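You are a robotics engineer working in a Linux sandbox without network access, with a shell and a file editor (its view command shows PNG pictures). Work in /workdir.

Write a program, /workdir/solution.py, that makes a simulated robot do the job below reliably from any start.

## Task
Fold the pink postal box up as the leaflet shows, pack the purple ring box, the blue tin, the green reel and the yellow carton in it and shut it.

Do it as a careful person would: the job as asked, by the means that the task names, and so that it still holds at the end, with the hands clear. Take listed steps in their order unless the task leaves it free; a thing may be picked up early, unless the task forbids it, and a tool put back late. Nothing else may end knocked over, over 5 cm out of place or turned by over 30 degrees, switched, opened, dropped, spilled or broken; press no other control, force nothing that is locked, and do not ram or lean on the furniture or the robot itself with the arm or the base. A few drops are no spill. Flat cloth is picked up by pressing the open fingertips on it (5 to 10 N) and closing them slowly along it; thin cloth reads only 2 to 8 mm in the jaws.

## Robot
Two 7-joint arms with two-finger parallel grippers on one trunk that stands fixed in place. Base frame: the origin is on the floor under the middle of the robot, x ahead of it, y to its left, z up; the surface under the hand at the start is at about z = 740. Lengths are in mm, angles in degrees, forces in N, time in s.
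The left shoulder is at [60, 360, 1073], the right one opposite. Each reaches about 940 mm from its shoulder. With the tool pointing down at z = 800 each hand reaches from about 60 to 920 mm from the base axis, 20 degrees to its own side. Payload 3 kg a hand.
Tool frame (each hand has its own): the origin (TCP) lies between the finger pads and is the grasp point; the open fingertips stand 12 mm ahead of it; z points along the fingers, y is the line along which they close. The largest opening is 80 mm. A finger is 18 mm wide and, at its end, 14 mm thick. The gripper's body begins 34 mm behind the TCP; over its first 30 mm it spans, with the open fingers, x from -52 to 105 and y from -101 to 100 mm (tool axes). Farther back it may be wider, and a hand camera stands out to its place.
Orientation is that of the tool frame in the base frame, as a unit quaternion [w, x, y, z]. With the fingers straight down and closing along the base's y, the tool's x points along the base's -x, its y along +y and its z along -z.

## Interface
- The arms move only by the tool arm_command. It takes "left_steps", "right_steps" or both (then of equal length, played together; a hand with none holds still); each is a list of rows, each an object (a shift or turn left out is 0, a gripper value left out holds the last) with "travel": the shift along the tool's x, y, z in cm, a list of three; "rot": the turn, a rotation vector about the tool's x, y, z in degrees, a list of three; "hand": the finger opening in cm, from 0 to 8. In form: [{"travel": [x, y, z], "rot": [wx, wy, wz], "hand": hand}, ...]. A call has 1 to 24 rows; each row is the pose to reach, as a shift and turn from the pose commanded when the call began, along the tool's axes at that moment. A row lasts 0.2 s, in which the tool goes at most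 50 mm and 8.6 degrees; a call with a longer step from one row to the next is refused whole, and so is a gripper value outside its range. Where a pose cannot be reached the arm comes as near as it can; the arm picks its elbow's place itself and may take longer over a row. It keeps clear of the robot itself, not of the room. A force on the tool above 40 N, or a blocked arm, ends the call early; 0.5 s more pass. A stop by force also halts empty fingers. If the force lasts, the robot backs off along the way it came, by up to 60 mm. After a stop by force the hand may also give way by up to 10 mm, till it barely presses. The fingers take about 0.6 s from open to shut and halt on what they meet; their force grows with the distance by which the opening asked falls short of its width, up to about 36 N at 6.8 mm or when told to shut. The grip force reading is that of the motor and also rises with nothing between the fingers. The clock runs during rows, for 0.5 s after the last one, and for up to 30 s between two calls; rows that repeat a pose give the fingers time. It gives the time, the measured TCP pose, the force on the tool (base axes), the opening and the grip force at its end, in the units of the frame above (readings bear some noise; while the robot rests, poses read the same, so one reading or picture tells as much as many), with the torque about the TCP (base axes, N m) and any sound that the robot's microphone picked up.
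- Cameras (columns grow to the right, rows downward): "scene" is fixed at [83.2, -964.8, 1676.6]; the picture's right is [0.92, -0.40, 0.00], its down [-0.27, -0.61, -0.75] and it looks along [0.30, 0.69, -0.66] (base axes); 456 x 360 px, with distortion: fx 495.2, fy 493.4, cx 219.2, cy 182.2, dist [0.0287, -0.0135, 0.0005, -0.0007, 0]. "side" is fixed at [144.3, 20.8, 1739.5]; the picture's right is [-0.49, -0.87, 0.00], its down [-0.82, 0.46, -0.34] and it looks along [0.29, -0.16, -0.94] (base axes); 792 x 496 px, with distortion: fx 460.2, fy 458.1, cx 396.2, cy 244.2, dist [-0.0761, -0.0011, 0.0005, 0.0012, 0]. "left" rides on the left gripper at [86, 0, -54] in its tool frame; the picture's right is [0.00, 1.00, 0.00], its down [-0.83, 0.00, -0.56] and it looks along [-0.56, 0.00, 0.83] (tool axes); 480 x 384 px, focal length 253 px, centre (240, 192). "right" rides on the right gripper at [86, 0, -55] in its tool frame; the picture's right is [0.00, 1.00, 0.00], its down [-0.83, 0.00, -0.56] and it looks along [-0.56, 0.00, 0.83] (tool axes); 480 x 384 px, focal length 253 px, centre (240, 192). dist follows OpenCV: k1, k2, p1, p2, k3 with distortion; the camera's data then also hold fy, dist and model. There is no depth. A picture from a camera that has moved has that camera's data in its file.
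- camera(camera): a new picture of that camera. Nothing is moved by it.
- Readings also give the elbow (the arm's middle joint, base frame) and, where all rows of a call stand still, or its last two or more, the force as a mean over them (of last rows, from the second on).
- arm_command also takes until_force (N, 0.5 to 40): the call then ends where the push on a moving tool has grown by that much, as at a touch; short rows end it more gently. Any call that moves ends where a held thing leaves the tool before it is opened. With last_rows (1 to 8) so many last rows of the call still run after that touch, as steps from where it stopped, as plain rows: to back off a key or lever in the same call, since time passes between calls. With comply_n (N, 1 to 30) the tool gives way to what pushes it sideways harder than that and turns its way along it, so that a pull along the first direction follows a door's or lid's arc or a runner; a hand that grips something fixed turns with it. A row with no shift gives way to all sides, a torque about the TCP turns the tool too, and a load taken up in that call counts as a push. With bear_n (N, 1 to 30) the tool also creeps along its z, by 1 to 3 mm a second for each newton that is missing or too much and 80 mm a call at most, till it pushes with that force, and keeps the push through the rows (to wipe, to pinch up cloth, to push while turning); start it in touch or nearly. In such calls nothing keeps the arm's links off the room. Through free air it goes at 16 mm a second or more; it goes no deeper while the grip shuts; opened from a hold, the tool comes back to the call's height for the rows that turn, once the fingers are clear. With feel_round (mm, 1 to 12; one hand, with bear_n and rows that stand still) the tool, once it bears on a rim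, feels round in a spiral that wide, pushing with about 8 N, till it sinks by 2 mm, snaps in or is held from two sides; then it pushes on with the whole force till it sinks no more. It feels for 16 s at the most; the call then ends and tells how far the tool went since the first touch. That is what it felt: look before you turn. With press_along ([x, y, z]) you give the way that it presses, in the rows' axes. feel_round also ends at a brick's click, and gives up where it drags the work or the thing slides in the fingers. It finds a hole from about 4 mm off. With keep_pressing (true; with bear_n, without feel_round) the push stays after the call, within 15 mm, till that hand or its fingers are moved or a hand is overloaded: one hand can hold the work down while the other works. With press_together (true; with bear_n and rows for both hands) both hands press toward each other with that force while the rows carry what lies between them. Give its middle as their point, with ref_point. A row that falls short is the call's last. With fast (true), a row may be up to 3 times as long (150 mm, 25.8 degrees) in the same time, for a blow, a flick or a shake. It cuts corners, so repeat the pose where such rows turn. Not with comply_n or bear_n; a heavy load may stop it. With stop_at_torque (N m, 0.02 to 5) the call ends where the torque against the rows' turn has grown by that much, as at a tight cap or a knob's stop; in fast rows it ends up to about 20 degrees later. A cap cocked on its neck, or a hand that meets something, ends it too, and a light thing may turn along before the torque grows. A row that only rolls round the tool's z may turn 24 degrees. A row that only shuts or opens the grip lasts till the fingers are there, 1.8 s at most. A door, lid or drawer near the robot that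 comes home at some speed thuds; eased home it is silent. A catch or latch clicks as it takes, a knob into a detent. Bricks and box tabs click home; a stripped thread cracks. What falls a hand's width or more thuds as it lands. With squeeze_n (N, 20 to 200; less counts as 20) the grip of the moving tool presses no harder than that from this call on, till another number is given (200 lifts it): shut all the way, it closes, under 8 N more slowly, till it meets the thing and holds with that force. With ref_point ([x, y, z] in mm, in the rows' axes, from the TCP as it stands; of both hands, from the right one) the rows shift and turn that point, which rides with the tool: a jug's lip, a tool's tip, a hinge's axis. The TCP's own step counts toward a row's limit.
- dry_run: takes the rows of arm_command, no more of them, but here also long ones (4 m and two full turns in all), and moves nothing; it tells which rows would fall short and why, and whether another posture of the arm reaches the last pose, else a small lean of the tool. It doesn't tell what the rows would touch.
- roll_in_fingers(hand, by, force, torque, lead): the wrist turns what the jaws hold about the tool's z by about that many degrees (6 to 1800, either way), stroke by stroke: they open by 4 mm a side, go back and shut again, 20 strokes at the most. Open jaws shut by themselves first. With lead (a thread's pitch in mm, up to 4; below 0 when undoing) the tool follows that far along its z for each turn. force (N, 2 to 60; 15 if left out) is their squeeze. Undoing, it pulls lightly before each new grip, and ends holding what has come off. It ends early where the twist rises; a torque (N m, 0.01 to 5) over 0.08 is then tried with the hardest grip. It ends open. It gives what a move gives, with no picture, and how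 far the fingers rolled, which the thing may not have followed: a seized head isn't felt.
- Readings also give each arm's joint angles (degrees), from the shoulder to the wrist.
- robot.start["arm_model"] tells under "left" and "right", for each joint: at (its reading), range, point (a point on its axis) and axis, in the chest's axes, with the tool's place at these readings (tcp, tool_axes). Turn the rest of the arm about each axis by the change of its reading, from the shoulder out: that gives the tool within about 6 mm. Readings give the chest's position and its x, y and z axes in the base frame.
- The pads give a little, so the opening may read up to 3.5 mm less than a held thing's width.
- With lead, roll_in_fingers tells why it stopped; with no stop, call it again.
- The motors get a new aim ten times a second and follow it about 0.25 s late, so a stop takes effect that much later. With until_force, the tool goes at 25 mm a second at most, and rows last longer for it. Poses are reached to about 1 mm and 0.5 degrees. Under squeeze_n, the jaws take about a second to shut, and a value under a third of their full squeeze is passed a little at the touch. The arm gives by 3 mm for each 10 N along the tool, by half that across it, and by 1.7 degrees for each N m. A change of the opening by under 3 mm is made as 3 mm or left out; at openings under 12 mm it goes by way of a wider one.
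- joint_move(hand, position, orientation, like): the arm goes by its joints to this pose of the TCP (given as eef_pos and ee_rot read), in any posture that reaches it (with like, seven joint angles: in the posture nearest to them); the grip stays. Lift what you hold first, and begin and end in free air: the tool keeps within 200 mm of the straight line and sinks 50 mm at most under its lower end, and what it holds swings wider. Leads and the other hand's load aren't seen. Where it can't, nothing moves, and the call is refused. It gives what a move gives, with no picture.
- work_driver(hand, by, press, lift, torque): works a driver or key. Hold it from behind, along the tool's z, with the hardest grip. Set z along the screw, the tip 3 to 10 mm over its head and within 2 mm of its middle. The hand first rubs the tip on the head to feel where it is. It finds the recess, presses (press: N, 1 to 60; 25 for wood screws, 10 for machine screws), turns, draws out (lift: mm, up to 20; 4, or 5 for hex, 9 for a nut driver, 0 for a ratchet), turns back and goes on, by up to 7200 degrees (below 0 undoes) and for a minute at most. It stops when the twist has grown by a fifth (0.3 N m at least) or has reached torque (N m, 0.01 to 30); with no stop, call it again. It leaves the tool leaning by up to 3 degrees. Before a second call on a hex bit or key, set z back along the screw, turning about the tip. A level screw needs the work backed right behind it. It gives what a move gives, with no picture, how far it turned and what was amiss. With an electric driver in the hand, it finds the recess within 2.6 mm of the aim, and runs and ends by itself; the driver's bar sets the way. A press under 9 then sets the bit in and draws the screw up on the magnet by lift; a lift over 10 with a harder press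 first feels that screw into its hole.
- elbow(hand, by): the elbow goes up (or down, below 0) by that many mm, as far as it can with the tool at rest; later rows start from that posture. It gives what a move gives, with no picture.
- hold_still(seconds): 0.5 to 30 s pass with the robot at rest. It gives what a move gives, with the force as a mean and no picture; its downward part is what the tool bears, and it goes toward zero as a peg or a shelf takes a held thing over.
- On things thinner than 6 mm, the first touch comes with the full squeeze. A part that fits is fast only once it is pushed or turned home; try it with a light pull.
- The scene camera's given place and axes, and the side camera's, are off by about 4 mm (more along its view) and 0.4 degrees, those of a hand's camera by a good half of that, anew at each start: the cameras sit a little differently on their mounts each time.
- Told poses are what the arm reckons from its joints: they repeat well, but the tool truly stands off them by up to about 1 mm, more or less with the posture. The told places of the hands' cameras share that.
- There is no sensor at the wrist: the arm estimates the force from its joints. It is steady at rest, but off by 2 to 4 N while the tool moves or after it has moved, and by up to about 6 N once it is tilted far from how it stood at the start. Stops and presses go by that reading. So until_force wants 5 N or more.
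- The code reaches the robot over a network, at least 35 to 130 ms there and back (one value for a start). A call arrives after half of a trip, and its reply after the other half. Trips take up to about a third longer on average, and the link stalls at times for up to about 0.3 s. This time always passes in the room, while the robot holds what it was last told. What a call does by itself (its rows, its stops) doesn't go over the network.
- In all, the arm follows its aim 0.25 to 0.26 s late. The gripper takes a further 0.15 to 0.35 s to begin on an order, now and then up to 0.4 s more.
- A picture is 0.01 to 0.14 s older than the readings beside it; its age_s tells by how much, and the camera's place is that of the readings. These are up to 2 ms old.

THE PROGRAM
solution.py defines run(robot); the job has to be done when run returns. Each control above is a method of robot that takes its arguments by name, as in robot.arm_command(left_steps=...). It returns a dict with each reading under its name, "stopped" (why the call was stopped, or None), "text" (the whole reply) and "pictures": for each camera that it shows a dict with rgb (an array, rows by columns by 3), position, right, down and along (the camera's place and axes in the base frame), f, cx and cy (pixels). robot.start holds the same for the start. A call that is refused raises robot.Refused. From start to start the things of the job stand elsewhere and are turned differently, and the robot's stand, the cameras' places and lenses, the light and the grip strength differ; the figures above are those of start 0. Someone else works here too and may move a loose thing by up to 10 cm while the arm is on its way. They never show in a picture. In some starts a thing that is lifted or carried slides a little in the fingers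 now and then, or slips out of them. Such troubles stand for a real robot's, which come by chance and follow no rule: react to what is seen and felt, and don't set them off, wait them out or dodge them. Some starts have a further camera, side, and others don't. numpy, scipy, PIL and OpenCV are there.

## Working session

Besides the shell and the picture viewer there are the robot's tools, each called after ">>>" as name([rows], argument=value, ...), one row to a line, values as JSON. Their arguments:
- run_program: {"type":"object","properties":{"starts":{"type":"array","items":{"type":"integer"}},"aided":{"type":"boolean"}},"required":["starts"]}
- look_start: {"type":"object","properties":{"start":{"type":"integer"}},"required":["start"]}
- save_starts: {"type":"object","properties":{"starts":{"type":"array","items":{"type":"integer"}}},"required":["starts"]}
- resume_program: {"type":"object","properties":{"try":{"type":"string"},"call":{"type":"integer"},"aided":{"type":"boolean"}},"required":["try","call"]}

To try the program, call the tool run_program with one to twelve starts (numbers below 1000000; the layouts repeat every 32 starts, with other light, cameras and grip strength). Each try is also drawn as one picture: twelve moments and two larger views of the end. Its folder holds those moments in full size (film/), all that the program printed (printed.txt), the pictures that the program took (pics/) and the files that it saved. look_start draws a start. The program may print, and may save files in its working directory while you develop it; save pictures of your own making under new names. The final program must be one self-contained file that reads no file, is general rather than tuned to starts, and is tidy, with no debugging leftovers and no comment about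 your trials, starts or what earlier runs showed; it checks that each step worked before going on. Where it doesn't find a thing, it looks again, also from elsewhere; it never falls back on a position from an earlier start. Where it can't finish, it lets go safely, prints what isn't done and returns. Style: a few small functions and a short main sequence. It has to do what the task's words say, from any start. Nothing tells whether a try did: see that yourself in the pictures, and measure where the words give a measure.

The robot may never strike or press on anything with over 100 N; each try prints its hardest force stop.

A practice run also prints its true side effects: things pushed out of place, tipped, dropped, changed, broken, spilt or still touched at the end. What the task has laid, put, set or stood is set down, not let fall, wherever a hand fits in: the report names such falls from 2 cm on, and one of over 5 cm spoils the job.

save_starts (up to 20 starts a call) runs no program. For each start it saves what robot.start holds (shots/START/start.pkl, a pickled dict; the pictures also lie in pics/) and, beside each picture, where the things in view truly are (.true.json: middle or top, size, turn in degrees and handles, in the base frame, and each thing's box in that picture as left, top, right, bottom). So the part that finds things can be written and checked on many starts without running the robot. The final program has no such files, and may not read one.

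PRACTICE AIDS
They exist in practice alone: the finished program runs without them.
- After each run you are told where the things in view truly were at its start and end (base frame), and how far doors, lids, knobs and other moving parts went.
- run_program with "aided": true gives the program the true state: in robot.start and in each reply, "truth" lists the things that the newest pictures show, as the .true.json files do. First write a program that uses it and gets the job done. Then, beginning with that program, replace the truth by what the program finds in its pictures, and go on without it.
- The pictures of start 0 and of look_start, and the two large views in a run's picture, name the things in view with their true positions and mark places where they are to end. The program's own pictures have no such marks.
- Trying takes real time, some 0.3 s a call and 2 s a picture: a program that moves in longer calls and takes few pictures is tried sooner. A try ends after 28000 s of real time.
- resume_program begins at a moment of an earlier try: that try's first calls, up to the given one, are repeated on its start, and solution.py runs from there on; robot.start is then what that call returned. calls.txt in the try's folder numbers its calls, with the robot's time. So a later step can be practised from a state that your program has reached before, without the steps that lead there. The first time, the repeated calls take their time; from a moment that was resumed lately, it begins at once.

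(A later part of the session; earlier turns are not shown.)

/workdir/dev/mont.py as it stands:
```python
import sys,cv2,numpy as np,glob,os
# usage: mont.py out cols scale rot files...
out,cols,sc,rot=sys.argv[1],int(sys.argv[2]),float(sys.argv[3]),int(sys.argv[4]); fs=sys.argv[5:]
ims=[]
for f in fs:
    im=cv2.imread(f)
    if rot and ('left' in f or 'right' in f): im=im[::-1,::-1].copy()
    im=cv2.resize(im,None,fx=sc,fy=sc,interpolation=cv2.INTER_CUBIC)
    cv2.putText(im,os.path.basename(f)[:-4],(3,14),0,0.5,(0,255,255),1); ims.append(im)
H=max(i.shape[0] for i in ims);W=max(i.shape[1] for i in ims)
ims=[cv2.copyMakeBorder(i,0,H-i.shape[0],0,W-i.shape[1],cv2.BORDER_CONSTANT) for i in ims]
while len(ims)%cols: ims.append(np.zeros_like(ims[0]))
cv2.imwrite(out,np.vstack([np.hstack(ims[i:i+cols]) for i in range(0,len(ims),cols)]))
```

```bash
mkdir -p /workdir/src && cd /workdir && cat > src/a_motion.py <<'E'
"""Folds the pink postal box as its leaflet shows, packs the four things in it and shuts it.

Box axes: origin on the table under the middle of the base, x to the box's right, y toward the lid, z up.
Lengths are in mm, angles in degrees.
"""
import re
from collections import namedtuple

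import cv2
import numpy as np
from scipy.spatial.transform import Rotation

TABLE = 740.0
SAFE = 185.0                                  # fingertip height that clears the open lid
HAND = {-1: 'left', 1: 'right'}               # the hand on each x side of a box that faces the robot
TIP = (0, 0, 12)                              # tool points: the middle of the fingertips,
HEEL = (-9, 0, 12)                            # and their edge on the side away from the camera
X, Y, Z = np.eye(3)
Way = namedtuple('Way', 'p R grip speed', defaults=(None, None))


class Trouble(Exception):
    """A step went otherwise than planned."""


# ---------------------------------------------------------------- poses and moves

def turn(axis, degrees):
    return Rotation.from_rotvec(np.radians(degrees) * np.asarray(axis, float)).as_matrix()


def wrap(degrees, period=360.0):
    return (degrees + period / 2) % period - period / 2


def polar(degrees):
    return np.array([np.cos(np.radians(degrees)), np.sin(np.radians(degrees))])


def attitude(heading, lean=0, roll=0):
    """Fingers down, camera toward heading, the hand leaning toward its camera."""
    return turn(Z, heading - 180) @ np.diag([-1.0, 1.0, -1.0]) @ turn(Y, -lean) @ turn(X, roll)


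class Frame:
    """Axes that lie on the table."""

    def __init__(self, x, y, yaw=0.0):
        self.origin, self.yaw, self.R = np.array([x, y, TABLE]), yaw, turn(Z, yaw)

    def at(self, x, y, z=0.0):
        return self.origin + self.R @ [x, y, z]

    def sub(self, x, y, yaw=0.0):
        return Frame(*self.at(x, y)[:2], self.yaw + yaw)

    def pose(self, point, heading, lean=0, roll=0, part=TIP, grip=None, speed=None):
        """The pose that puts a point of the tool at a point of this frame."""
        R = self.R @ attitude(heading, lean, roll)
        return Way(self.at(*point) - R @ part, R, grip, speed)

    def swung(self, way, y, degrees, **changes):
        """A pose turned about the line along x that lies on the table at y; above 0 the front rises."""
        hinge, R = self.at(0, y, 1.5), turn(-self.R[:, 0], degrees)
        return way._replace(p=hinge + R @ (way.p - hinge), R=R @ way.R, **changes)


def shifted(way, by, **changes):
    return way._replace(p=way.p + by, **changes)


class Arms:
    """Plays lists of poses on one or both arms."""

    def __init__(self, robot):
        self.robot, self.reply = robot, robot.start
        self.aim = {hand: self.measured(hand) for hand in HAND.values()}

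    def measured(self, hand):
        w, x, y, z = self.reply[hand + '_ee_rot']
        return Way(np.array(self.reply[hand + '_eef_pos'], float), Rotation.from_quat([x, y, z, w]).as_matrix())

    def opening(self, hand):
        return self.reply[hand + '_opening']

    def rows(self, ways):
        """Cuts the ways into rows that are short enough, the hands keeping in step."""
        rows, last = [], self.aim
        for goals in ways:
            spins = {h: Rotation.from_matrix(last[h].R.T @ w.R).as_rotvec() for h, w in goals.items()}
            count = max(max(np.linalg.norm(w.p - last[h].p) / (w.speed or 45), np.linalg.norm(spins[h]) / np.radians(8))
                        for h, w in goals.items())
            count = max(1, int(np.ceil(count - 1e-6)))
            rows += [{h: w._replace(p=last[h].p + (w.p - last[h].p) * k, R=last[h].R @ turn(spins[h], np.degrees(k)))
                      for h, w in goals.items()} for k in np.arange(1, count + 1) / count]
            last = goals
        return rows

    def step(self, hand, way):
        p, R = self.aim[hand][:2]
        step = {'travel': ((way.p - p) @ R / 10).tolist(),
                'rot': np.degrees(Rotation.from_matrix(R.T @ way.R).as_rotvec()).tolist()}
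        return step if way.grip is None else {**step, 'hand': float(np.clip(way.grip, 0, 80)) / 10}

    def move(self, left=(), right=(), loose=False, **options):
        """Returns whether it ended at a touch. With loose, what is in the jaws may give way."""
        lists = {h: w for h, w in (('left', left), ('right', right)) if len(w)}
        todo = [{h: w[min(i, len(w) - 1)] for h, w in lists.items()} for i in range(max(len(left), len(right)))]
        while todo:
            todo = self.rows(todo)
            rows, todo = todo[:24], todo[24:]
            steps = {h + '_steps': [self.step(h, row[h]) for row in rows] for h in lists}
            self.reply = self.robot.arm_command(**steps, **options)
            stop = self.reply['stopped']
            for h in lists:
                short = h + ' hand out of reach' in self.reply['text']
                self.aim[h] = self.measured(h) if stop or short else Way(*rows[-1][h][:2])
            if stop and loose and 'left the tool' in stop:
                todo = rows[min(int(re.search(r'row (\d+)', stop).group(1)), len(rows) - 1):] + todo
            elif stop and 'until_force' in options and 'left the tool' not in stop:
                return True
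            elif stop:
                raise Trouble(stop)
        return False

    def grip(self, hand, opening, **options):
        self.move(**{hand: [self.aim[hand]._replace(grip=opening)] * 2}, loose=True, **options)
        return self.opening(hand)

    def wait(self, seconds):
        self.reply = self.robot.hold_still(seconds=seconds)

    def travel(self, height=SAFE, speed=None, **goals):
        """Up, across and down to the goals, the wrists turning the way that their range allows."""
        ways = {}
        for hand, goal in goals.items():
            start, middle = self.aim[hand], 135 if hand == 'left' else 225
            up, over = (shifted(w, Z * max(0, TABLE + height + 12 - w.p[2]), speed=speed) for w in (start, goal))
            a, b = (wrap(np.degrees(np.arctan2(w.R[1, 1], w.R[0, 1])) + 90 - middle) for w in (start, goal))
            ways[hand] = [up, Way((up.p + over.p) / 2, attitude(middle + (a + b) / 2), goal.grip, speed), over, goal]
        self.move(**ways)


def aside(side):
    """Where a hand waits while the other one works."""
    return Frame(480, -300 * side).pose((0, 0, 250), 180 + 30 * side, grip=80)

E
cat > src/c_fold.py <<'E'

# ---------------------------------------------------------------- folding

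def outward(side):
    return 90 - 90 * side


def hold_down(frame, point, heading, lean, grip):
    """Hover pose and way down of open fingertips that hold flat card on the table with about 20 N."""
    hover, *down = (frame.pose((*point, z), heading, lean, grip=grip, speed=v)
                    for z, v in ((90, None), (20, 20), (8, 6), (-4, 3)))
    return hover, down


def slide_blank(arms, frame, goal):
    """Presses on the middle of the flat blank, slides it to the goal and turns it there."""
    start, end, spin = frame.sub(0, 53), goal.sub(0, 53), wrap(goal.yaw - frame.yaw)
    side = -1 if start.origin[1] > 0 else 1
    hand, heading = HAND[side], 180 + 50 * side - spin / 2
    at = lambda f, z, turned=0, speed=None: Frame(*f.origin[:2]).pose((0, 0, z), heading + turned, grip=80, speed=speed)
    arms.travel(**{HAND[-side]: aside(-side)})
    arms.travel(**{hand: at(start, 20)})
    arms.move(**{hand: [at(start, 8, speed=6), at(start, -1, speed=3), at(start, -1), at(end, -1, speed=12)]
                 + [at(end, -1, a) for a in np.linspace(0, spin, 2 + int(abs(spin) / 5))]
                 + [at(end, -1, spin), at(end, 10, spin, 5)]})


def lift_edge(arms, hand, hinge, length, camera, holder):
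    """Presses a finger's flank on the edge of the flat panel along hinge's x and lifts it by friction."""
    other = 'left' if hand == 'right' else 'right'
    at = lambda x, z, roll=0, speed=None: hinge.pose((x, 0, z), 90 * camera, 0, -camera * (3 + roll),
                                                     (0, -14 * camera, 12), 0, speed)
    hover, down = holder
    arms.travel(**{hand: at(length + 6.5, 90), other: hover})
    arms.move(**{hand: [at(length + 6.5, z, speed=v) for z, v in ((20, 20), (5, 8), (-1, 3))], other: down})
    arc = [at((length - 6) * polar(a)[0], (length - 3) * polar(a)[1], np.clip(a - 12, 0, 15), 2) for a in range(5, 46, 5)]
    arms.move(**{hand: [at(length - 6, -1, speed=3)] + arc + [at(length + 10, 28, 15, 8), at(length + 10, 80)]})
    arms.move(**{other: [hover._replace(speed=20)]})


def lift_side(arms, frame, side):
    holder = hold_down(frame, (-40 * side, 0), outward(-side), 15, 80)
    lift_edge(arms, HAND[side], frame.sub(96.5 * side, 0, outward(side)), 43, -side, holder)


def sweep_point(angle, length, radius):
    """Where a fingertip's edge stands, from a hinge, to hold its panel at an angle."""
    c, s = polar(angle)
    if angle <= 90:
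        return (length - 4) * c + 1.5 * s, 0, np.clip(length * s - 8, 1.5, radius)
    return radius * c + 1.5 * s, 0, max(1.5 + radius * s - 1.5 * c, 1.5)


def crease_pair(arms, hinges, length, radius, top, hold):
    """Folds two opposite panels inward together, so that the pushes cancel, and lets them spring back."""
    def ways(angles, speed):
        return {hand: [hinge.pose(sweep_point(a, length, radius), 0, np.interp(a, (135, 150), (0, 10)), part=HEEL,
                                  speed=speed) for a in angles] for hand, hinge in hinges.items()}
    beside = lambda z, speed=None: {hand: hinge.pose((length + 10, 0, z), 0, part=HEEL, grip=0, speed=speed)
                                    for hand, hinge in hinges.items()}
    arms.travel(**beside(15))
    arms.move(**{hand: [way] for hand, way in beside(1.5, 4).items()})
    arms.move(**ways([15, 25, 35, 45, 60, 75, *np.linspace(90, top, 6)], 5))
    arms.wait(hold)
    arms.move(**ways(np.linspace(top, 55, 6), 10))
    arms.move(**{hand: [way] for hand, way in beside(60, 20).items()})


def crease_sides(arms, frame):
    crease_pair(arms, {HAND[s]: frame.sub(96.5 * s, 0, outward(s)) for s in HAND}, 43, 30, 134, 10)


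FINGERS = np.array([(x, s * y, z) for x in (-9, 9) for s in (-1, 1) for y, z in ((14, 0), (23, -34))])


def ear_pose(frame, side, end, angle, clear=0, speed=None):
    """Shut fingers behind the foot of an ear (end -1 front, 1 back) that is folded by angle."""
    c, s = polar(82)
    up, out, along = np.array([side * c, 0, s]), np.array([side * s, 0, -c]), end * Y
    c, s = polar(angle)
    ear, face = along * c - out * s, out * c + along * s
    lean, roll = np.interp(angle, (60, 110), (15, 0)), -side * end * np.interp(angle, (0, 30, 60, 110), (4, 12, 12, 0))
    flank = max(-FINGERS @ attitude(outward(side), lean, roll).T @ face)
    point = ((96.5 * side, 63.5 * end, 1.5) + ear * np.interp(angle, (90, 155), (36, 29)) + up * 10
             + face * (1.5 + flank + clear))
    return frame.pose(point, outward(side), lean, roll, grip=0, speed=speed)


def fold_ears(arms, frame, side, ends):
    """One hand holds the base down; the other folds the ears of a side well past square."""
    hand, other = HAND[side], HAND[-side]
    hover, down = hold_down(frame, (-62 * side, 0), outward(-side), 10, 50)
    start = lambda end: ear_pose(frame, side, end, 0, 10, 20)
    arms.travel(**{hand: shifted(start(ends[0]), 70 * Z), other: hover})
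    arms.move(**{other: down})
    for end in ends:
        arms.move(**{hand: [shifted(start(end), 70 * Z, speed=None), start(end)]
                     + [ear_pose(frame, side, end, a, speed=9) for a in np.linspace(0, 157, 14)]})
        arms.wait(4)
        arms.move(**{hand: [ear_pose(frame, side, end, a, speed=14) for a in np.linspace(157, 80, 5)]
                     + [shifted(ear_pose(frame, side, end, 80, 3, 30), 60 * Z)]})
    arms.move(**{other: [hover._replace(speed=20)]})


def square_sides(arms, frame):
    at = lambda s, x, z, speed=None: frame.pose((s * x, 0, z), outward(s), part=HEEL, grip=0, speed=speed)
    arms.travel(**{HAND[s]: at(s, 122, 25) for s in HAND})
    arms.move(**{HAND[s]: [at(s, 98, 25, 5), at(s, 98, 25), at(s, 122, 25, 10)] for s in HAND})


def pinch_side(arms, frame, y, lean, angle=90, tilt=0):
    """The left hand takes the left side wall; returns the pose in which it holds the wall upright."""
    held = frame.pose((-96.5, y, 20), 90, lean)
    out = -frame.R[:, 0] * 30 * polar(angle)[0]
    down = frame.swung(shifted(held, out), 66.5, tilt, grip=24, speed=15)
    arms.travel(left=shifted(down, -60 * down.R[:, 2], speed=None))
    arms.move(left=[down, frame.swung(held, 66.5, tilt, speed=5)])
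    if not 1 < arms.grip('left', 0, squeeze_n=200) < 5:
        raise Trouble('the side wall is not in the fingers')
    return held


def let_go(arms, hand, opening=24):
    arms.grip(hand, opening)
    arms.move(**{hand: [shifted(arms.aim[hand], -60 * arms.aim[hand].R[:, 2], speed=15)]})


def tip_forward(arms, frame, held):
    """Tips the tray onto its front, so that the table starts the front wall's crease."""
    arms.move(left=[frame.swung(held, -66.5, -a, speed=15) for a in (*range(0, 46, 5), 45, 45, 45, *range(40, -1, -5))])


def roll_front(arms, frame):
    """The right hand sweeps the front wall up and the inner wall over, then pinches the two together."""
    sweep = []
    for wall, bend in ((14, 1), (22, 3), (32, 6), (45, 11), (60, 19), (75, 23), (90, 27), (90, 35), (90, 45)):
        total = wall + 2 * bend
        reach = (43.5 * polar(wall) + 6.5 * polar(wall + bend) + np.interp(total, (150, 180), (44.5, 54)) * polar(total)
                 - 14 * polar(max(total, 105)) + 1.5 * polar(total - 90))
        sweep.append(frame.pose((56, -66.5 - reach[0], 1.5 + reach[1]), 0, part=(0, -36, 12), grip=44, speed=6))
    astride = lambda outer, inner, z: frame.pose((56, (outer + inner) / 2, z), 0, grip=inner - outer, speed=3)
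    arms.travel(right=shifted(sweep[0], -12 * frame.R[:, 1] + 10 * Z, speed=None))
    arms.move(right=[shifted(sweep[0], -12 * frame.R[:, 1], speed=4)] + sweep)
    arms.move(right=[astride(*p) for p in ((-73, -25, 46), (-70, -26, 37), (-68, -30, 29), (-68, -37, 23),
                                           (-68, -45, 23), (-68, -52, 24), (-68, -58, 25))], loose=True)
    for _ in range(3):
        if arms.grip('right', 0, squeeze_n=200) < 10.5:
            break
        arms.grip('right', 15)
    arms.grip('right', 15)
    arms.move(right=[frame.pose((56, -63, 62), 0, speed=8)])


def press_tabs(arms, frame):
    """Presses on the wall's top; returns whether the tabs clicked."""
    at = lambda z, speed=None: frame.pose((56, -61, z), 0, grip=0, speed=speed)
    arms.travel(62, right=at(62))
    arms.move(right=[at(62), at(62), at(52, 5), at(39, 2), at(39), at(62, 8)])
    return 'click' in arms.reply['text']


def carry(arms, frame, goal, held):
    """Slides the tray by its pinched wall until frame lies at goal."""
    spin, ways = wrap(goal.yaw - frame.yaw), []
    for k in np.linspace(0, 1, 2 + int(abs(spin) / 6)):
        R = turn(Z, spin * k)
        origin = frame.origin + (goal.origin - frame.origin) * k
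        ways.append(Way(origin + R @ (held.p - frame.origin) + 0.5 * Z, R @ held.R, speed=12))
    arms.move(left=ways + [shifted(ways[-1], -0.5 * Z)])


def crease_back(arms, frame):
    """Tips the tray onto its back wall and leaves it propped up, the lid flat on the table."""
    arms.travel(right=aside(1))
    held = pinch_side(arms, frame, -20, -27)
    arms.move(left=[frame.swung(held, 66.5, a, speed=15) for a in range(0, 89, 8)])
    arms.wait(1)
    arms.move(left=[frame.swung(held, 66.5, a, speed=15) for a in (80, 72, 64, 56, 48, 44)])
    let_go(arms, 'left')


def lid_holder(frame):
    return hold_down(frame, (-58, 160), 180, 6, 20)


def lift_flap(arms, frame):
    lift_edge(arms, 'right', frame.sub(55, 233, 90), 35, -1, lid_holder(frame))


def crease_flap(arms, frame, top):
    """The flap is creased short of square: its spring against the inner wall keeps the lid shut."""
    hinge, (hover, down) = frame.sub(55, 233, 90), lid_holder(frame)
    at = lambda point, speed=None: hinge.pose(point, 270, part=(0, -25, 12), grip=50, speed=speed)
    sweep = lambda angles, speed: [at(np.maximum(sweep_point(a, 35, 22), (-99, 0, 4)), speed) for a in angles]
    arms.travel(left=hover, right=at((45, 0, 70)))
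    arms.move(left=down, right=[at((45, 0, z), v) for z, v in ((15, 20), (8, 6), (4, 3))])
    arms.move(right=sweep([15, 25, 35, 45, 60, 75, *np.linspace(90, top, 4)], 6))
    arms.wait(2)
    arms.move(right=sweep(np.linspace(top, 50, 5), 10) + [at((35, 0, 80), 20)])
    arms.move(left=[hover._replace(speed=20)])


def lift_wing(arms, frame, side):
    holder = hold_down(frame, (-40 * side, 183), outward(-side), 5, 40)
    lift_edge(arms, HAND[side], frame.sub(92 * side, 183, outward(side)), 36, side, holder)


def crease_wings(arms, frame, top):
    crease_pair(arms, {HAND[s]: frame.sub(92 * s, 183, outward(s)) for s in HAND}, 36, 24, top, 2)


def stand_tray(arms, frame, tilt):
    """Rocks the propped-up tray back onto its base."""
    arms.travel(right=aside(1))
    held = pinch_side(arms, frame, 0, -20, tilt=tilt)
    arms.move(left=[frame.swung(held, 66.5, a, speed=10) for a in np.linspace(tilt, 0, 7)])
    let_go(arms, 'left')


# ---------------------------------------------------------------- shutting

def lid_point(angle, radius=66):
    """A point on the outside of the lid, which is swung by angle from lying flat behind the box."""
    c, s = polar(angle)
    if angle <= 90:
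        return 0, 66.5 + 164 * c + 1.5 * s, 166 * s - 22
    return 0, 66 + radius * c + 1.5 * s, 45 + radius * s - 1.5 * c


def shut_lid(arms, frame, angle):
    """The left hand swings the lid over; the right one keeps the box from sliding, then tucks the flap in."""
    push = lambda point, lean=15, speed=5: frame.pose(point, 90, lean, part=HEEL, grip=0, speed=speed)
    front = lambda y, z, speed=5: frame.pose((0, y, z), 270, 38, part=HEEL, grip=40, speed=speed)
    swing = [push(lid_point(a, np.interp(a, (105, 135), (85, 66))), np.interp(a, (50, 90), (20, 15)), 10)
             for a in (angle, *(a for a in (45, 55, 65, 75, 90, 105, 120, 135, 145, 152, 157) if a > angle))]
    arms.travel(left=shifted(swing[0], 25 * frame.R[:, 1], speed=25), right=front(-85, 60, None))
    arms.move(right=[front(-80, 38, 10), front(-68.5, 38, 3)])
    arms.move(left=swing)
    arms.move(right=[front(-86, 42, 8), front(-86, 76, 12), front(-68, 76), front(-50, 74, 3)])
    arms.move(left=[push(lid_point(166), speed=2)], right=[front(-53, 60, 3)])
    arms.move(right=[front(-90, 62, 8), front(-170, 90, 25)])
    arms.move(left=[push(lid_point(a), 12, 3) for a in (173, 180, 185)])
    arms.wait(1)
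    arms.move(left=[push(lid_point(178), 12, 2), shifted(push(lid_point(178), 12, 15), 60 * Z)])

E
cat > src/d_pack.py <<'E'

# ---------------------------------------------------------------- packing

def move_thing(arms, hand, start, goal, width, floor, height):
    """Carries a thing between two frames, whose x axes are the hand's heading, and sets it down by touch."""
    at = lambda frame, z, speed=None, grip=None: frame.pose((0, 0, z), 0, grip=grip, speed=speed)
    arms.move(**{hand: [at(start, 60, grip=width + 24), at(start, 5, 18)]})
    held = arms.grip(hand, 0, squeeze_n=20)
    if abs(held - width) > 5:
        raise Trouble('the thing is not in the fingers')
    arms.travel(height, 30, **{hand: at(goal, floor + 25, 20)})
    arms.move(**{hand: [at(goal, floor + 12, 5), at(goal, floor + 3.5, 2)]}, until_force=7)
    let_go(arms, hand, held + 9)

E
cat > src/t_aided.py <<'E'

np.set_printoptions(suppress=True,linewidth=200)
import pickle
T={}; LOG=[]
SHORT=lambda n:''.join(w[0] for w in n.split()) if ' ' in n else n
class Spy:
    def __init__(s,r): s.r=r; s.start=r.start; s.Refused=r.Refused; s.n=0
    def __getattr__(s,n):
        def f(**k):
            r=getattr(s.r,n)(**k); s.n+=1
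            ex=[l for l in r['text'].split('\n') if l.strip() and not l.startswith(('time','left_','right_','chest','stops so','left joints','right joints','hardest'))] if n!='camera' else []
            if ex: print(' #%d'%s.n,' | '.join(ex)[:230])
            for t in r.get('truth') or []: T[t['name'].replace('pink postal box','').strip() or 'box']=dict(t,n=s.n)
            return r
        return f
def look_pose(frame,side,y=0):
    c=frame.at(0,y); return Frame(c[0]-50,c[1]-145*side).pose((0,0,245),180+70*side,-5,grip=80)
def look(arms,frame,tag,y=0,down=False):
    arms.travel(**{HAND[s]:look_pose(frame,s,y) for s in HAND}); n0=arms.robot.n
    for h in HAND.values(): arms.robot.camera(camera=h)
    N={k:t for k,t in T.items() if t['n']>n0}; LOG.append((tag,n0,N)); pickle.dump(LOG,open('looks.pkl','wb'))
    P=[];Q=[]
    for n,q in (('box',(0,0)),('left side',(-96.5,0)),('right side',(96.5,0)),('front wall',(0,-66.5)),('back wall',(0,66.5))):
        if n in N: P.append(N[n].get('pivot',N[n]['centre'])); Q.append(q)
    tilt=N['box']['tilt']; P=np.array(P)[:,:2];Q=np.array(Q,float); Q[:,1]=66.5+(Q[:,1]-66.5)*np.cos(np.radians(tilt))
    p=P-P.mean(0); q=Q-Q.mean(0)
    yaw=np.degrees(np.arctan2((q[:,0]*p[:,1]-q[:,1]*p[:,0]).sum(),(p*q).sum()))
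    c=P.mean(0)-turn(Z,yaw)[:2,:2]@Q.mean(0)
    A={SHORT(k):t['now'] for k,t in T.items() if 'now' in t}
    print('#%d'%arms.robot.n,tag,'t%d'%arms.reply['time'],np.round(c,1),round(yaw,1),tilt,' '.join('%s%d'%(k,round(v)) for k,v in sorted(A.items()) if abs(v-look.A.get(k,0))>1.5))
    look.A=A
    return Frame(*c,yaw),A,tilt
look.A={}
ITEMS={'purple ring box':(42,(-36,-23)),'blue tin':(45,(-36,25)),'green reel':(44,(36,24)),'yellow carton':(50,(36,-23))}
def fetch(arms,name,goal,floor,height,heading=None):
    for k in range(3):
        t=T[name]; c=t['centre']; side=-1 if c[1]>0 else 1; hand=HAND[side]
        h=180 if name in('blue tin','green reel') else 180+wrap(t['yaw']-180,90) if 'ring' in name else 180+wrap(t['yaw']+90-180,180)
        start=Frame(c[0],c[1],h)
        arms.travel(**{HAND[-side]:aside(-side)}); arms.travel(**{hand:start.pose((0,0,110),0,grip=80)}); arms.robot.camera(camera=hand)
        if np.linalg.norm(np.subtract(T[name]['centre'],c))<3: break
        print('moved',name,c,T[name]['centre'])
    move_thing(arms,hand,start,goal,ITEMS[name][0],floor,height)
def survey(arms):
    arms.travel(**{HAND[s]:Frame(540,-230*s).pose((0,0,320),180,-25,grip=80) for s in HAND})
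    for h in HAND.values(): arms.robot.camera(camera=h)
    arms.robot.camera(camera='scene'); arms.robot.camera(camera='side')
    return Frame(*T['box']['centre'][:2],T['box']['yaw'])
def edge_of():
    x=T['box']['centre'][0]; y=T['box']['centre'][1]
    return {(536,4):300,(580,-26):400,(707,-173):450,(537,-146):350,(553,-151):400,(491,171):300,(584,134):400,(452,-53):300,(645,-126):450,(584,-102):400,(527,108):350}[(int(x),int(y))]
def whole(arms,first=0,f=None,edge=None):
    if first==0:
        f=survey(arms); edge=edge_of(); goal=Frame(edge+165,-20,-90)
        f,A,_=look(arms,f,'start',53)
        for name in ITEMS:
            c=T[name]['centre']
            if abs(c[1]+20)<300:
                s=np.sign(c[1]+20); others=[T[n]['centre'][:2] for n in ITEMS if n!=name]
                spots=[(x,-20+s*y) for y in(330,400) for x in (edge+70,edge+170,edge+270)]
                cost=lambda p:min(110,min(np.hypot(p[0]-o[0],p[1]-o[1]) for o in others),np.hypot(*(f.at(0,53)[:2]-p))-170)-np.hypot(p[0]-c[0],p[1]-c[1])/100
                fetch(arms,name,Frame(*max(spots,key=cost),180),0,60); arms.robot.camera(camera='side')
        f,A,_=look(arms,f,'parked',53)
        slide_blank(arms,f,goal); f=goal
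    f,A,tilt=look(arms,f,'ready',53)
    if first<=1:
        for s in HAND: lift_side(arms,f,s); f,A,_=look(arms,f,'lift side',40)
        crease_sides(arms,f); f,A,_=look(arms,f,'sides',40)
    if first<=2:
        for s in HAND: fold_ears(arms,f,s,(-1,1)); f,A,_=look(arms,f,'ears',40)
        square_sides(arms,f); f,A,_=look(arms,f,'square',40)
    if first<=3:
        arms.travel(right=aside(1)); held=pinch_side(arms,f,25,15,A['ls']); tip_forward(arms,f,held); roll_front(arms,f); print('tabs',press_tabs(arms,f))
        arms.travel(right=aside(1)); goal=Frame(np.clip(500,edge+75,edge+120),-20 if edge<420 else -50,-90); carry(arms,f,goal,held); let_go(arms,'left'); f,A,_=look(arms,goal,'front',40)
    if first<=4:
        crease_back(arms,f); f,A,tilt=look(arms,f,'back',80)
    if first<=5:
        lift_flap(arms,f); f,A,tilt=look(arms,f,'lift flap',110)
        crease_flap(arms,f,150); f,A,tilt=look(arms,f,'flap',110)
        for s in HAND: lift_wing(arms,f,s); f,A,tilt=look(arms,f,'lift wing',110)
        crease_wings(arms,f,172); f,A,tilt=look(arms,f,'wings',110)
    if first<=6:
        stand_tray(arms,f,tilt); f,A,tilt=look(arms,f,'stood',40)
    if first<=7:
        for name,(w,slot) in ITEMS.items():
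            fetch(arms,name,f.sub(*slot,270),3,SAFE); f,A,tilt=look(arms,f,name,40)
    if first<=8:
        arms.travel(right=aside(1)); held=pinch_side(arms,f,0,-20); goal=Frame(max(edge+115,500),-20,0); carry(arms,f,goal,held); let_go(arms,'left'); f,A,tilt=look(arms,goal,'turned',40)
    shut_lid(arms,f,A['bw']); f,A,tilt=look(arms,f,'shut',0)
    print([(SHORT(n),np.round((T[n]['centre']-f.origin)@f.R)) for n in ITEMS])
E
cat > dev/mk2.sh <<'E'
#!/bin/bash
cd /workdir; cat src/a_motion.py src/c_fold.py src/d_pack.py src/t_aided.py - > solution.py
E
chmod +x dev/mk2.sh; dev/mk2.sh <<'E'
def run(robot):
    try: whole(Arms(Spy(robot)))
    except Trouble as e: print('TROUBLE',e)
E
python3 -c "import solution"
```

```text
(no output)
```

>>> run_program(starts=[22,21], aided=true)

```text
start 22: the program ran to its end; ended at 290 s after 130 calls; force stops 0; side effects: postal inner is still touched; postal left side is still touched; picture: runs/046_start22/film.png
truly, at the start (base frame, mm): pink postal box middle [580.0, -26.0, 741.0], turned -88.0 degrees; purple ring box middle [626.0, 265.0, 755.0], turned -69.0 degrees; pink postal box inside top [581.0, -26.0, 743.0], turned -88.0 degrees; blue tin middle [763.0, 136.0, 751.0], turned -147.0 degrees; green reel middle [684.0, -227.0, 750.0], turned -128.0 degrees; yellow carton middle [505.0, -239.0, 751.0], turned 91.0 degrees; pink postal box right front ear middle [494.0, -147.0, 741.0], turned to -0.0 degrees (shut 90.0, open 0.0); pink postal box right side middle [584.0, -144.0, 741.0], turned to 0.0 degrees (shut 90.0, open 0.0); pink postal box left back ear middle [662.0, 96.0, 741.0], turned to 0.0 degrees (shut 90.0, open 0.0); pink postal box left side middle [575.0,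 92.0, 741.0], turned to 0.0 degrees (shut 90.0, open 0.0); pink postal box left lid wing middle [749.0, 89.0, 741.0], turned to 0.0 degrees (shut 90.0, open 0.0); pink postal box right back ear middle [672.0, -140.0, 741.0], turned to 0.0 degrees (shut 90.0, open 0.0); pink postal box left front ear middle [485.0, 88.0, 741.0], turned to -0.0 degrees (shut 90.0, open 0.0); pink postal box front wall middle [491.0, -29.0, 741.0], turned to -0.0 degrees (shut 90.0, open 0.0); pink postal box wall top middle [467.0, -30.0, 741.0], turned to -0.0 degrees (shut 90.0, open 0.0); pink postal box inner wall middle [442.0, -31.0, 741.0], turned to 0.0 degrees (shut 90.0, open 0.0)
truly, at the end (base frame, mm): pink postal box middle [572.0, -24.0, 742.0], turned -87.0 degrees; purple ring box middle [671.0, 309.0, 755.0], turned -90.0 degrees; pink postal box inside top [574.0, -24.0, 743.0], turned -87.0 degrees; blue tin middle [570.0, 380.0, 751.0], turned -147.0 degrees; green reel middle [669.0, -350.0, 750.0], turned -128.0 degrees; yellow carton middle [470.0, -351.0, 751.0], turned 90.0 degrees; pink postal box left side middle [567.0, 72.0, 763.0], turned to 89.5 degrees (shut 90.0, open 0.0); pink postal box left back ear middle [632.0, 52.0, 763.0], turned to 89.2 degrees (shut 90.0, open 0.0); pink postal box right front ear middle [513.0, -102.0, 768.0], turned to 88.4 degrees (shut 90.0, open 0.0); pink postal box inner wall middle [506.0, -28.0, 792.0], turned to 48.2 degrees (shut 90.0, open 0.0); pink postal box wall top middle [485.0, -30.0, 782.0], turned to 53.5 degrees (shut 90.0, open 0.0); pink postal box front wall middle [495.0, -29.0, 760.0], turned to 58.8 degrees (shut 90.0, open 0.0); pink postal box right side middle [578.0, -125.0, 763.0], turned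 to 79.7 degrees (shut 90.0, open 0.0); pink postal box left front ear middle [504.0, 41.0, 764.0], turned to 88.4 degrees (shut 90.0, open 0.0); pink postal box back wall middle [661.0, -19.0, 742.0], turned to 0.2 degrees (shut 90.0, open 0.0); pink postal box right back ear middle [640.0, -97.0, 767.0], turned to 89.7 degrees (shut 90.0, open 0.0)
truly, parts that move: pink postal box right front ear turns from 90 (shut) to 0 (open) degrees: -0 at the start, -0 to 156 on the way, 88.4 at the end; pink postal box right side turns from 90 (shut) to 0 (open) degrees: 0 at the start, 0 to 133.9 on the way, 79.7 at the end; pink postal box left back ear turns from 90 (shut) to 0 (open) degrees: 0 at the start, 0 to 156.4 on the way, 89.2 at the end; pink postal box left side turns from 90 (shut) to 0 (open) degrees: 0 at the start, 0 to 133.9 on the way, 89.5 at the end; pink postal box left lid wing turns from 90 (shut) to 0 (open) degrees: 0 at the start, 0 to 0.1 on the way, 0.1 at the end; pink postal box right back ear turns from 90 (shut) to 0 (open) degrees: 0 at the start, 0 to 155.6 on the way, 89.7 at the end; pink postal box left front ear turns from 90 (shut) to 0 (open) degrees: -0 at the start, -0 to 153.1 on the way, 88.4 at the end; pink postal box front wall turns from 90 (shut) to 0 (open) degrees: -0 at the start, -0 to 91.6 on the way, 58.8 at the end
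#8 start t6 [579.8 -25.6] -87.7 0 
 #45 stopped in row 8 (right hand): the force on the tool changed by as much as was asked; the commanded pose now lies on the row's line, as far along as the tool got
#51 parked t80 [579.8 -25.6] -87.7 0 
#57 ready t91 [569.2 -23.2] -88.2 0 
#65 lift side t111 [569.6 -24.2] -88.0 0 ls14
#73 lift side t131 [570.4 -23.8] -88.0 0 rs14
#82 sides t158 [570.4 -23.6] -87.9 0 ls79 rs79
#95 ears t197 [571.4 -23.4] -87.9 0 lbe91 lfe88 ls74
#108 ears t236 [570.8 -23.2] -88.2 0 ls76 rbe90 rfe91 rs76
#113 square t245 [572.4 -23.4] -86.8 0 ls80 rs80
 #130 stopped in row 5 (right hand): the held thing left the tool; the commanded pose is now the measured one
TROUBLE stopped in row 5 (right hand): the held thing left the tool; the commanded pose is now the measured one

start 21: the program ran to its end; ended at 14 s after 12 calls; force stops 1, the hardest at 43 N; side effects: none; picture: runs/046_start21/film.png
truly, at the start (base frame, mm): pink postal box middle [452.0, -53.0, 741.0], turned -123.0 degrees; purple ring box middle [601.0, 225.0, 755.0], turned -172.0 degrees; pink postal box inside top [453.0, -54.0, 743.0], turned -123.0 degrees; blue tin middle [713.0, 70.0, 751.0], turned 21.0 degrees; green reel middle [375.0, -304.0, 750.0], turned 24.0 degrees; yellow carton middle [499.0, -426.0, 751.0], turned -107.0 degrees; pink postal box right back ear middle [462.0, -200.0, 741.0], turned to 0.0 degrees (shut 90.0, open 0.0); pink postal box right lid wing middle [539.0, -238.0, 741.0], turned to 0.0 degrees (shut 90.0, open 0.0); pink postal box right side middle [388.0, -152.0, 741.0], turned to 0.0 degrees (shut 90.0, open 0.0); pink postal box left front ear middle [440.0, 95.0, 741.0], turned to -0.0 degrees (shut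 90.0, open 0.0); pink postal box lid middle [596.0, -146.0, 741.0], turned to -0.0 degrees (shut 90.0, open 0.0); pink postal box back wall middle [526.0, -101.0, 741.0], turned to -0.0 degrees (shut 90.0, open 0.0); pink postal box left side middle [516.0, 46.0, 741.0], turned to 0.0 degrees (shut 90.0, open 0.0); pink postal box lid flap middle [662.0, -189.0, 741.0], turned to 0.0 degrees (shut 90.0, open 0.0); pink postal box left back ear middle [590.0, -2.0, 741.0], turned to 0.0 degrees (shut 90.0, open 0.0); pink postal box right front ear middle [312.0, -103.0, 741.0], turned to -0.0 degrees (shut 90.0, open 0.0)
truly, at the end (base frame, mm): pink postal box middle [452.0, -53.0, 741.0], turned -123.0 degrees; purple ring box middle [602.0, 151.0, 755.0], turned -176.0 degrees; pink postal box inside top [453.0, -54.0, 743.0], turned -123.0 degrees; blue tin middle [713.0, 70.0, 751.0], turned 21.0 degrees; green reel middle [375.0, -304.0, 750.0], turned 24.0 degrees; yellow carton middle [499.0, -426.0, 751.0], turned -107.0 degrees; pink postal box left side middle [516.0, 46.0, 741.0], turned to 0.0 degrees (shut 90.0, open 0.0); pink postal box left front ear middle [440.0, 95.0, 741.0], turned to -0.0 degrees (shut 90.0, open 0.0); pink postal box left back ear middle [590.0, -2.0, 741.0], turned to 0.0 degrees (shut 90.0, open 0.0); pink postal box right lid wing middle [539.0, -238.0, 741.0], turned to 0.0 degrees (shut 90.0, open 0.0); pink postal box right back ear middle [462.0, -200.0, 741.0], turned to 0.0 degrees (shut 90.0, open 0.0); pink postal box left lid wing middle [657.0, -57.0, 741.0], turned to 0.0 degrees (shut 90.0, open 0.0); pink postal box right side middle [388.0, -152.0, 741.0], turned to 0.0 degrees (shut 90.0, open 0.0); pink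 postal box lid middle [596.0, -146.0, 741.0], turned to -0.0 degrees (shut 90.0, open 0.0); pink postal box front wall middle [378.0, -5.0, 741.0], turned to -0.0 degrees (shut 90.0, open 0.0); pink postal box back wall middle [526.0, -101.0, 741.0], turned to -0.0 degrees (shut 90.0, open 0.0)
truly, parts that move: pink postal box right back ear turns from 90 (shut) to 0 (open) degrees: 0 at the start, 0 to 0 on the way, 0 at the end; pink postal box right lid wing turns from 90 (shut) to 0 (open) degrees: 0 at the start, 0 to 0 on the way, 0 at the end; pink postal box right side turns from 90 (shut) to 0 (open) degrees: 0 at the start, 0 to 0 on the way, 0 at the end; pink postal box left front ear turns from 90 (shut) to 0 (open) degrees: -0 at the start, -0 to -0 on the way, -0 at the end; pink postal box lid turns from 90 (shut) to 0 (open) degrees: -0 at the start, -0 to -0 on the way, -0 at the end; pink postal box back wall turns from 90 (shut) to 0 (open) degrees: -0 at the start, -0 to -0 on the way, -0 at the end; pink postal box left side turns from 90 (shut) to 0 (open) degrees: 0 at the start, 0 to 0 on the way, 0 at the end; pink postal box lid flap turns from 90 (shut) to 0 (open) degrees: 0 at the start, 0 to 0 on the way, 0 at the end
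#8 start t5 [452. -53.] -122.7 0 
 #12 stopped in row 6 (left hand): the force on the tool passed its limit at 43 N (the readings are from after the stop); the commanded pose is now the measured one
TROUBLE stopped in row 6 (left hand): the force on the tool passed its limit at 43 N (the readings are from after the stop); the commanded pose is now the measured one
```

```bash
cd /workdir; cat runs/046_start21/calls.txt | tail -6; ls runs/046_start21/pics runs/046_start21/film | tr '\n' ' '; tail -18 runs/046_start22/calls.txt | tr '\n' ';'; ls runs/046_start22/film | tr '\n' ' '; python3 dev/mont.py pics/m.png 3 0.9 0 $(ls runs/046_start21/pics/*left.png | tail -1) $(ls runs/046_start21/film/*.png | tail -4 | head -3) $(ls runs/046_start22/film/*.png | tail -2)
```

```text
7 6.0 s camera
8 6.1 s camera
9 8.4 s arm_command
10 11.6 s arm_command
11 11.8 s camera
12 13.8 s arm_command
runs/046_start21/film: 00_0s.png 01_0s.png 02_2s.png 03_2s.png 04_2s.png 05_8s.png 06_8s.png 07_14s.png 08_14s.png 09_14s.png 10_14s.png 11_14s.png  runs/046_start21/pics: 000_left.json 000_left.png 000_right.json 000_right.png 000_scene.json 000_scene.png 000_side.json 000_side.png 002_left.json 002_left.png 003_right.json 003_right.png 004_scene.json 004_scene.png 005_side.json 005_side.png 007_left.json 007_left.png 008_right.json 008_right.png 012_left.json 012_left.png 113 245.6 s camera;114 247.8 s arm_command;115 252.0 s arm_command;116 253.9 s arm_command;117 255.3 s arm_command;118 260.4 s arm_command;119 263.8 s arm_command;120 269.2 s arm_command;121 272.7 s arm_command;122 277.3 s arm_command;123 278.6 s arm_command;124 280.1 s arm_command;125 282.2 s arm_command;126 283.9 s arm_command;127 285.3 s arm_command;128 287.0 s arm_command;129 288.0 s arm_command;130 289.7 s arm_command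;00_0s.png 01_14s.png 02_37s.png 03_55s.png 04_74s.png 05_92s.png 06_111s.png 07_135s.png 08_175s.png 09_211s.png 10_252s.png 11_290s.png 
```

View /workdir/pics/m.png

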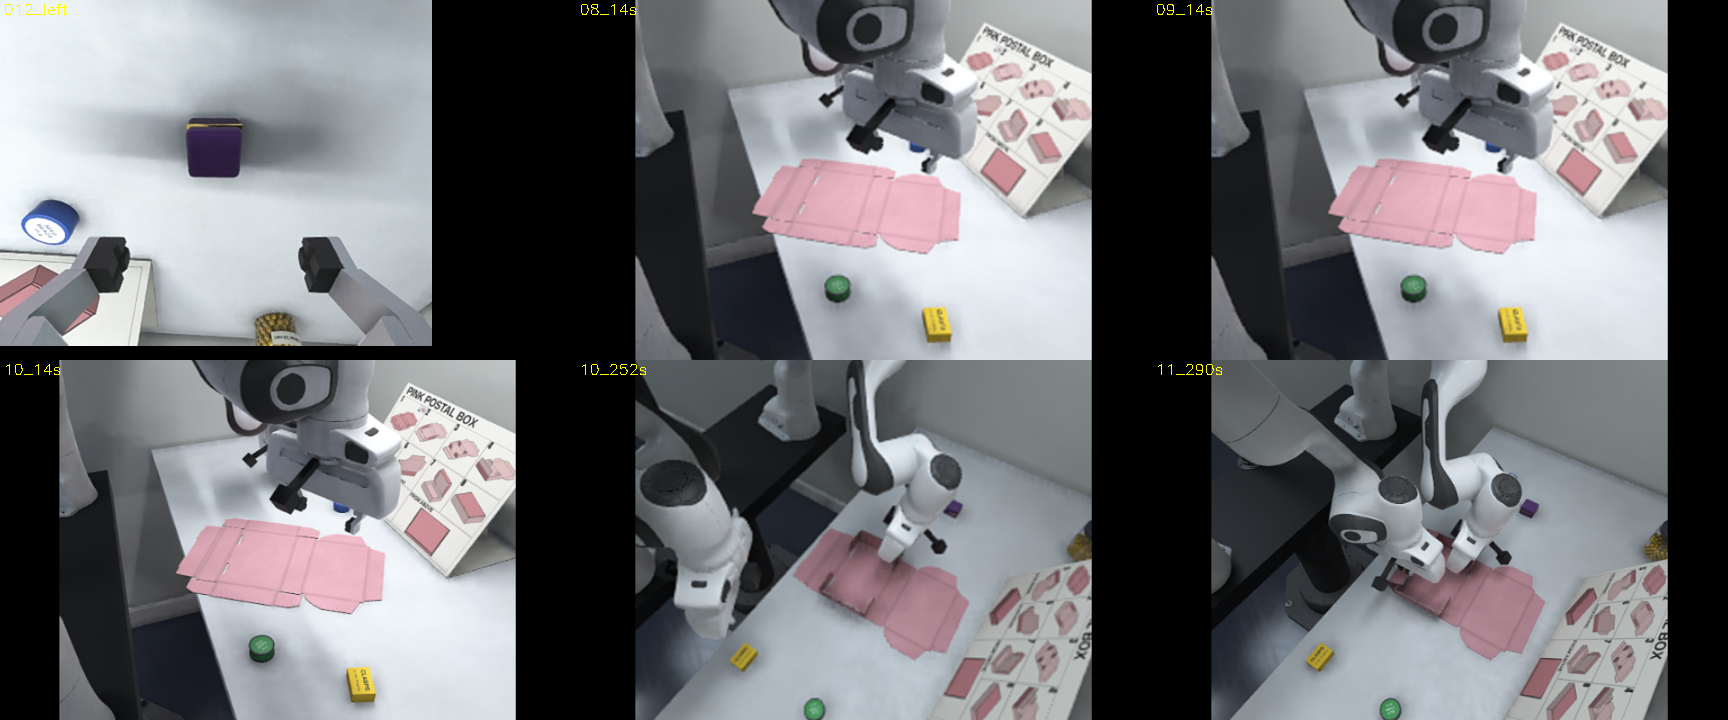

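```bash
cd /workdir; cat >> src/t_aided.py <<'E'
def say(arms,tag,f,names,hand='right'):
    r=arms.reply; print(tag,[round(T[n]['now']) for n in names if n in T],np.round((r[hand+'_eef_pos']-f.origin)@f.R),np.round(r[hand+'_force']@f.R),r[hand+'_opening'])
E
dev/mk2.sh <<'E'
def run(robot):
    arms=Arms(Spy(robot)); frame=Frame(572.4,-23.4,-86.8); arms.robot.camera(camera='scene'); arms.robot.camera(camera='side')
    N=['front wall','wall top','inner wall','right front ear','right side']; S=lambda t:say(arms,t,frame,N)
    S('0'); print(T['box'])
    sweep = []
    for wall, bend in ((14, 1), (22, 3), (32, 6), (45, 11), (60, 19), (75, 23), (90, 27), (90, 35), (90, 45)):
        total = wall + 2 * bend
        reach = (43.5 * polar(wall) + 6.5 * polar(wall + bend) + np.interp(total, (150, 180), (44.5, 54)) * polar(total)
                 - 14 * polar(max(total, 105)) + 1.5 * polar(total - 90))
        sweep.append(frame.pose((56, -66.5 - reach[0], 1.5 + reach[1]), 0, part=(0, -36, 12), grip=44, speed=6))
    astride = lambda outer, inner, z: frame.pose((56, (outer + inner) / 2, z), 0, grip=inner - outer, speed=3)
    arms.travel(right=shifted(sweep[0], -12 * frame.R[:, 1] + 10 * Z, speed=None))
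    arms.move(right=[shifted(sweep[0], -12 * frame.R[:, 1], speed=4)])
    for w in sweep: arms.move(right=[w]); S('s')
    for p in ((-73, -25, 46), (-70, -26, 37), (-68, -30, 29), (-68, -37, 23),(-68, -45, 23), (-68, -52, 24), (-68, -58, 25)):
        arms.move(right=[astride(*p)], loose=True); S(p)
    arms.grip('right', 0); S('g')
E
```

```text
(no output)
```

>>> resume_program(try="046_start22", call=119, aided=true)

```text
start 22: the program ran to its end; ended at 294 s after 23 calls; force stops 0; side effects: postal front is still touched; postal inner is still touched; postal left side is still touched; picture: runs/047_start22/film.png
truly, at the start (base frame, mm): pink postal box middle [580.0, -26.0, 741.0], turned -88.0 degrees; purple ring box middle [626.0, 265.0, 755.0], turned -69.0 degrees; pink postal box inside top [581.0, -26.0, 743.0], turned -88.0 degrees; blue tin middle [763.0, 136.0, 751.0], turned -147.0 degrees; green reel middle [684.0, -227.0, 750.0], turned -128.0 degrees; yellow carton middle [505.0, -239.0, 751.0], turned 91.0 degrees; pink postal box right front ear middle [494.0, -147.0, 741.0], turned to -0.0 degrees (shut 90.0, open 0.0); pink postal box right side middle [584.0, -144.0, 741.0], turned to 0.0 degrees (shut 90.0, open 0.0); pink postal box left back ear middle [662.0, 96.0, 741.0], turned to 0.0 degrees (shut 90.0, open 0.0); pink postal box left side middle [575.0, 92.0, 741.0], turned to 0.0 degrees (shut 90.0, open 0.0); pink postal box left lid wing middle [749.0, 89.0, 741.0], turned to 0.0 degrees (shut 90.0, open 0.0); pink postal box right back ear middle [672.0, -140.0, 741.0], turned to 0.0 degrees (shut 90.0, open 0.0); pink postal box left front ear middle [485.0, 88.0, 741.0], turned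 to -0.0 degrees (shut 90.0, open 0.0); pink postal box front wall middle [491.0, -29.0, 741.0], turned to -0.0 degrees (shut 90.0, open 0.0); pink postal box wall top middle [467.0, -30.0, 741.0], turned to -0.0 degrees (shut 90.0, open 0.0); pink postal box inner wall middle [442.0, -31.0, 741.0], turned to 0.0 degrees (shut 90.0, open 0.0)
truly, at the end (base frame, mm): pink postal box middle [571.0, -26.0, 742.0], turned -87.0 degrees; purple ring box middle [671.0, 309.0, 755.0], turned -90.0 degrees; pink postal box inside top [572.0, -26.0, 743.0], turned -87.0 degrees; blue tin middle [570.0, 380.0, 751.0], turned -147.0 degrees; green reel middle [669.0, -350.0, 750.0], turned -128.0 degrees; yellow carton middle [470.0, -351.0, 751.0], turned 90.0 degrees; pink postal box right front ear middle [511.0, -98.0, 764.0], turned to 89.9 degrees (shut 90.0, open 0.0); pink postal box left side middle [565.0, 71.0, 764.0], turned to 89.8 degrees (shut 90.0, open 0.0); pink postal box left back ear middle [630.0, 50.0, 763.0], turned to 89.2 degrees (shut 90.0, open 0.0); pink postal box wall top middle [507.0, -29.0, 785.0], turned to 96.1 degrees (shut 90.0, open 0.0); pink postal box inner wall middle [519.0, -28.0, 765.0], turned to 60.9 degrees (shut 90.0, open 0.0); pink postal box front wall middle [504.0, -29.0, 764.0], turned to 89.3 degrees (shut 90.0, open 0.0); pink postal box right side middle [576.0, -122.0, 764.0], turned to 90.0 degrees (shut 90.0, open 0.0); pink postal box left front ear middle [504.0, 40.0, 764.0], turned to 89.5 degrees (shut 90.0, open 0.0); pink postal box back wall middle [659.0, -21.0, 741.0], turned to 0.4 degrees (shut 90.0, open 0.0); pink postal box right back ear middle [638.0, -94.0, 763.0], turned to 89.8 degrees (shut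 90.0, open 0.0)
truly, parts that move: pink postal box right front ear turns from 90 (shut) to 0 (open) degrees: -0 at the start, -0 to 156 on the way, 89.9 at the end; pink postal box right side turns from 90 (shut) to 0 (open) degrees: 0 at the start, 0 to 133.9 on the way, 90 at the end; pink postal box left back ear turns from 90 (shut) to 0 (open) degrees: 0 at the start, 0 to 156.4 on the way, 89.2 at the end; pink postal box left side turns from 90 (shut) to 0 (open) degrees: 0 at the start, 0 to 133.9 on the way, 89.8 at the end; pink postal box left lid wing turns from 90 (shut) to 0 (open) degrees: 0 at the start, 0 to 0.1 on the way, 0.1 at the end; pink postal box right back ear turns from 90 (shut) to 0 (open) degrees: 0 at the start, 0 to 155.6 on the way, 89.8 at the end; pink postal box left front ear turns from 90 (shut) to 0 (open) degrees: -0 at the start, -0 to 153.1 on the way, 89.5 at the end; pink postal box front wall turns from 90 (shut) to 0 (open) degrees: -0 at the start, -0 to 91.7 on the way, 89.3 at the end
0 [16, 1, 1, 90] [  56. -210.   32.] [-1. -2. -2.] 44.0
{'name': 'pink postal box', 'centre': [572.0, -23.0, 742.0], 'size': [193.0, 133.0, 3.0], 'yaw': -87.0, 'tilt': 1, 'foot_top_z': [740.0, 744.0], 'n': 2}
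s [16, 1, 1, 90] [  55. -197.   23.] [-1. -2.  0.] 44.0
s [18, 1, 1, 90] [  56. -192.   39.] [-0. -1. -2.] 44.0
s [28, 4, 3, 90] [  56. -181.   56.] [ 2. -5. -1.] 43.7
s [41, 9, 8, 90] [  56. -160.   77.] [ 3. -5.  0.] 43.5
s [66, 10, 8, 90, 80] [  55. -124.   88.] [-1. -3. -2.] 43.9
s [88, 7, 6, 90, 80] [ 56. -98.  89.] [-2. -3.  1.] 43.9
s [92, 28, 12, 96, 79] [ 56. -76.  82.] [-0. -5.  3.] 43.4
s [92, 44, 12, 99, 79] [ 56. -68.  76.] [ 3. -7.  3.] 43.4
s [92, 56, 25, 100, 82] [ 55. -59.  65.] [-1. -8.  4.] 43.2
(-73, -25, 46) [92, 60, 30, 101, 84] [ 54. -49.  61.] [-0. -6.  8.] 47.6
(-70, -26, 37) [91, 57, 48, 99, 85] [ 54. -47.  54.] [-0. -5. 10.] 43.4
(-68, -30, 29) [91, 75, 46, 94, 87] [ 55. -48.  42.] [-0. -2.  2.] 39.3
 #17 stopped in row 3 (right hand): the held thing left the tool; the commanded pose is now the measured one
(-68, -37, 23) [90, 89, 47, 92, 89] [ 55. -52.  37.] [-3. -0.  1.] 29.9
 #19 stopped in row 2 (right hand): the held thing left the tool; the commanded pose is now the measured one
(-68, -45, 23) [90, 97, 48, 91, 90] [ 56. -56.  37.] [-2. -2.  4.] 23.3
(-68, -52, 24) [90, 97, 59, 91, 90] [ 55. -59.  36.] [-2. -0.  2.] 18.0
(-68, -58, 25) [89, 96, 61, 90, 90] [ 55. -62.  37.] [-3.  4. -0.] 17.7
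g [89, 96, 61, 90, 90] [ 56. -62.  37.] [-3.  3. -1.] 17.5
```

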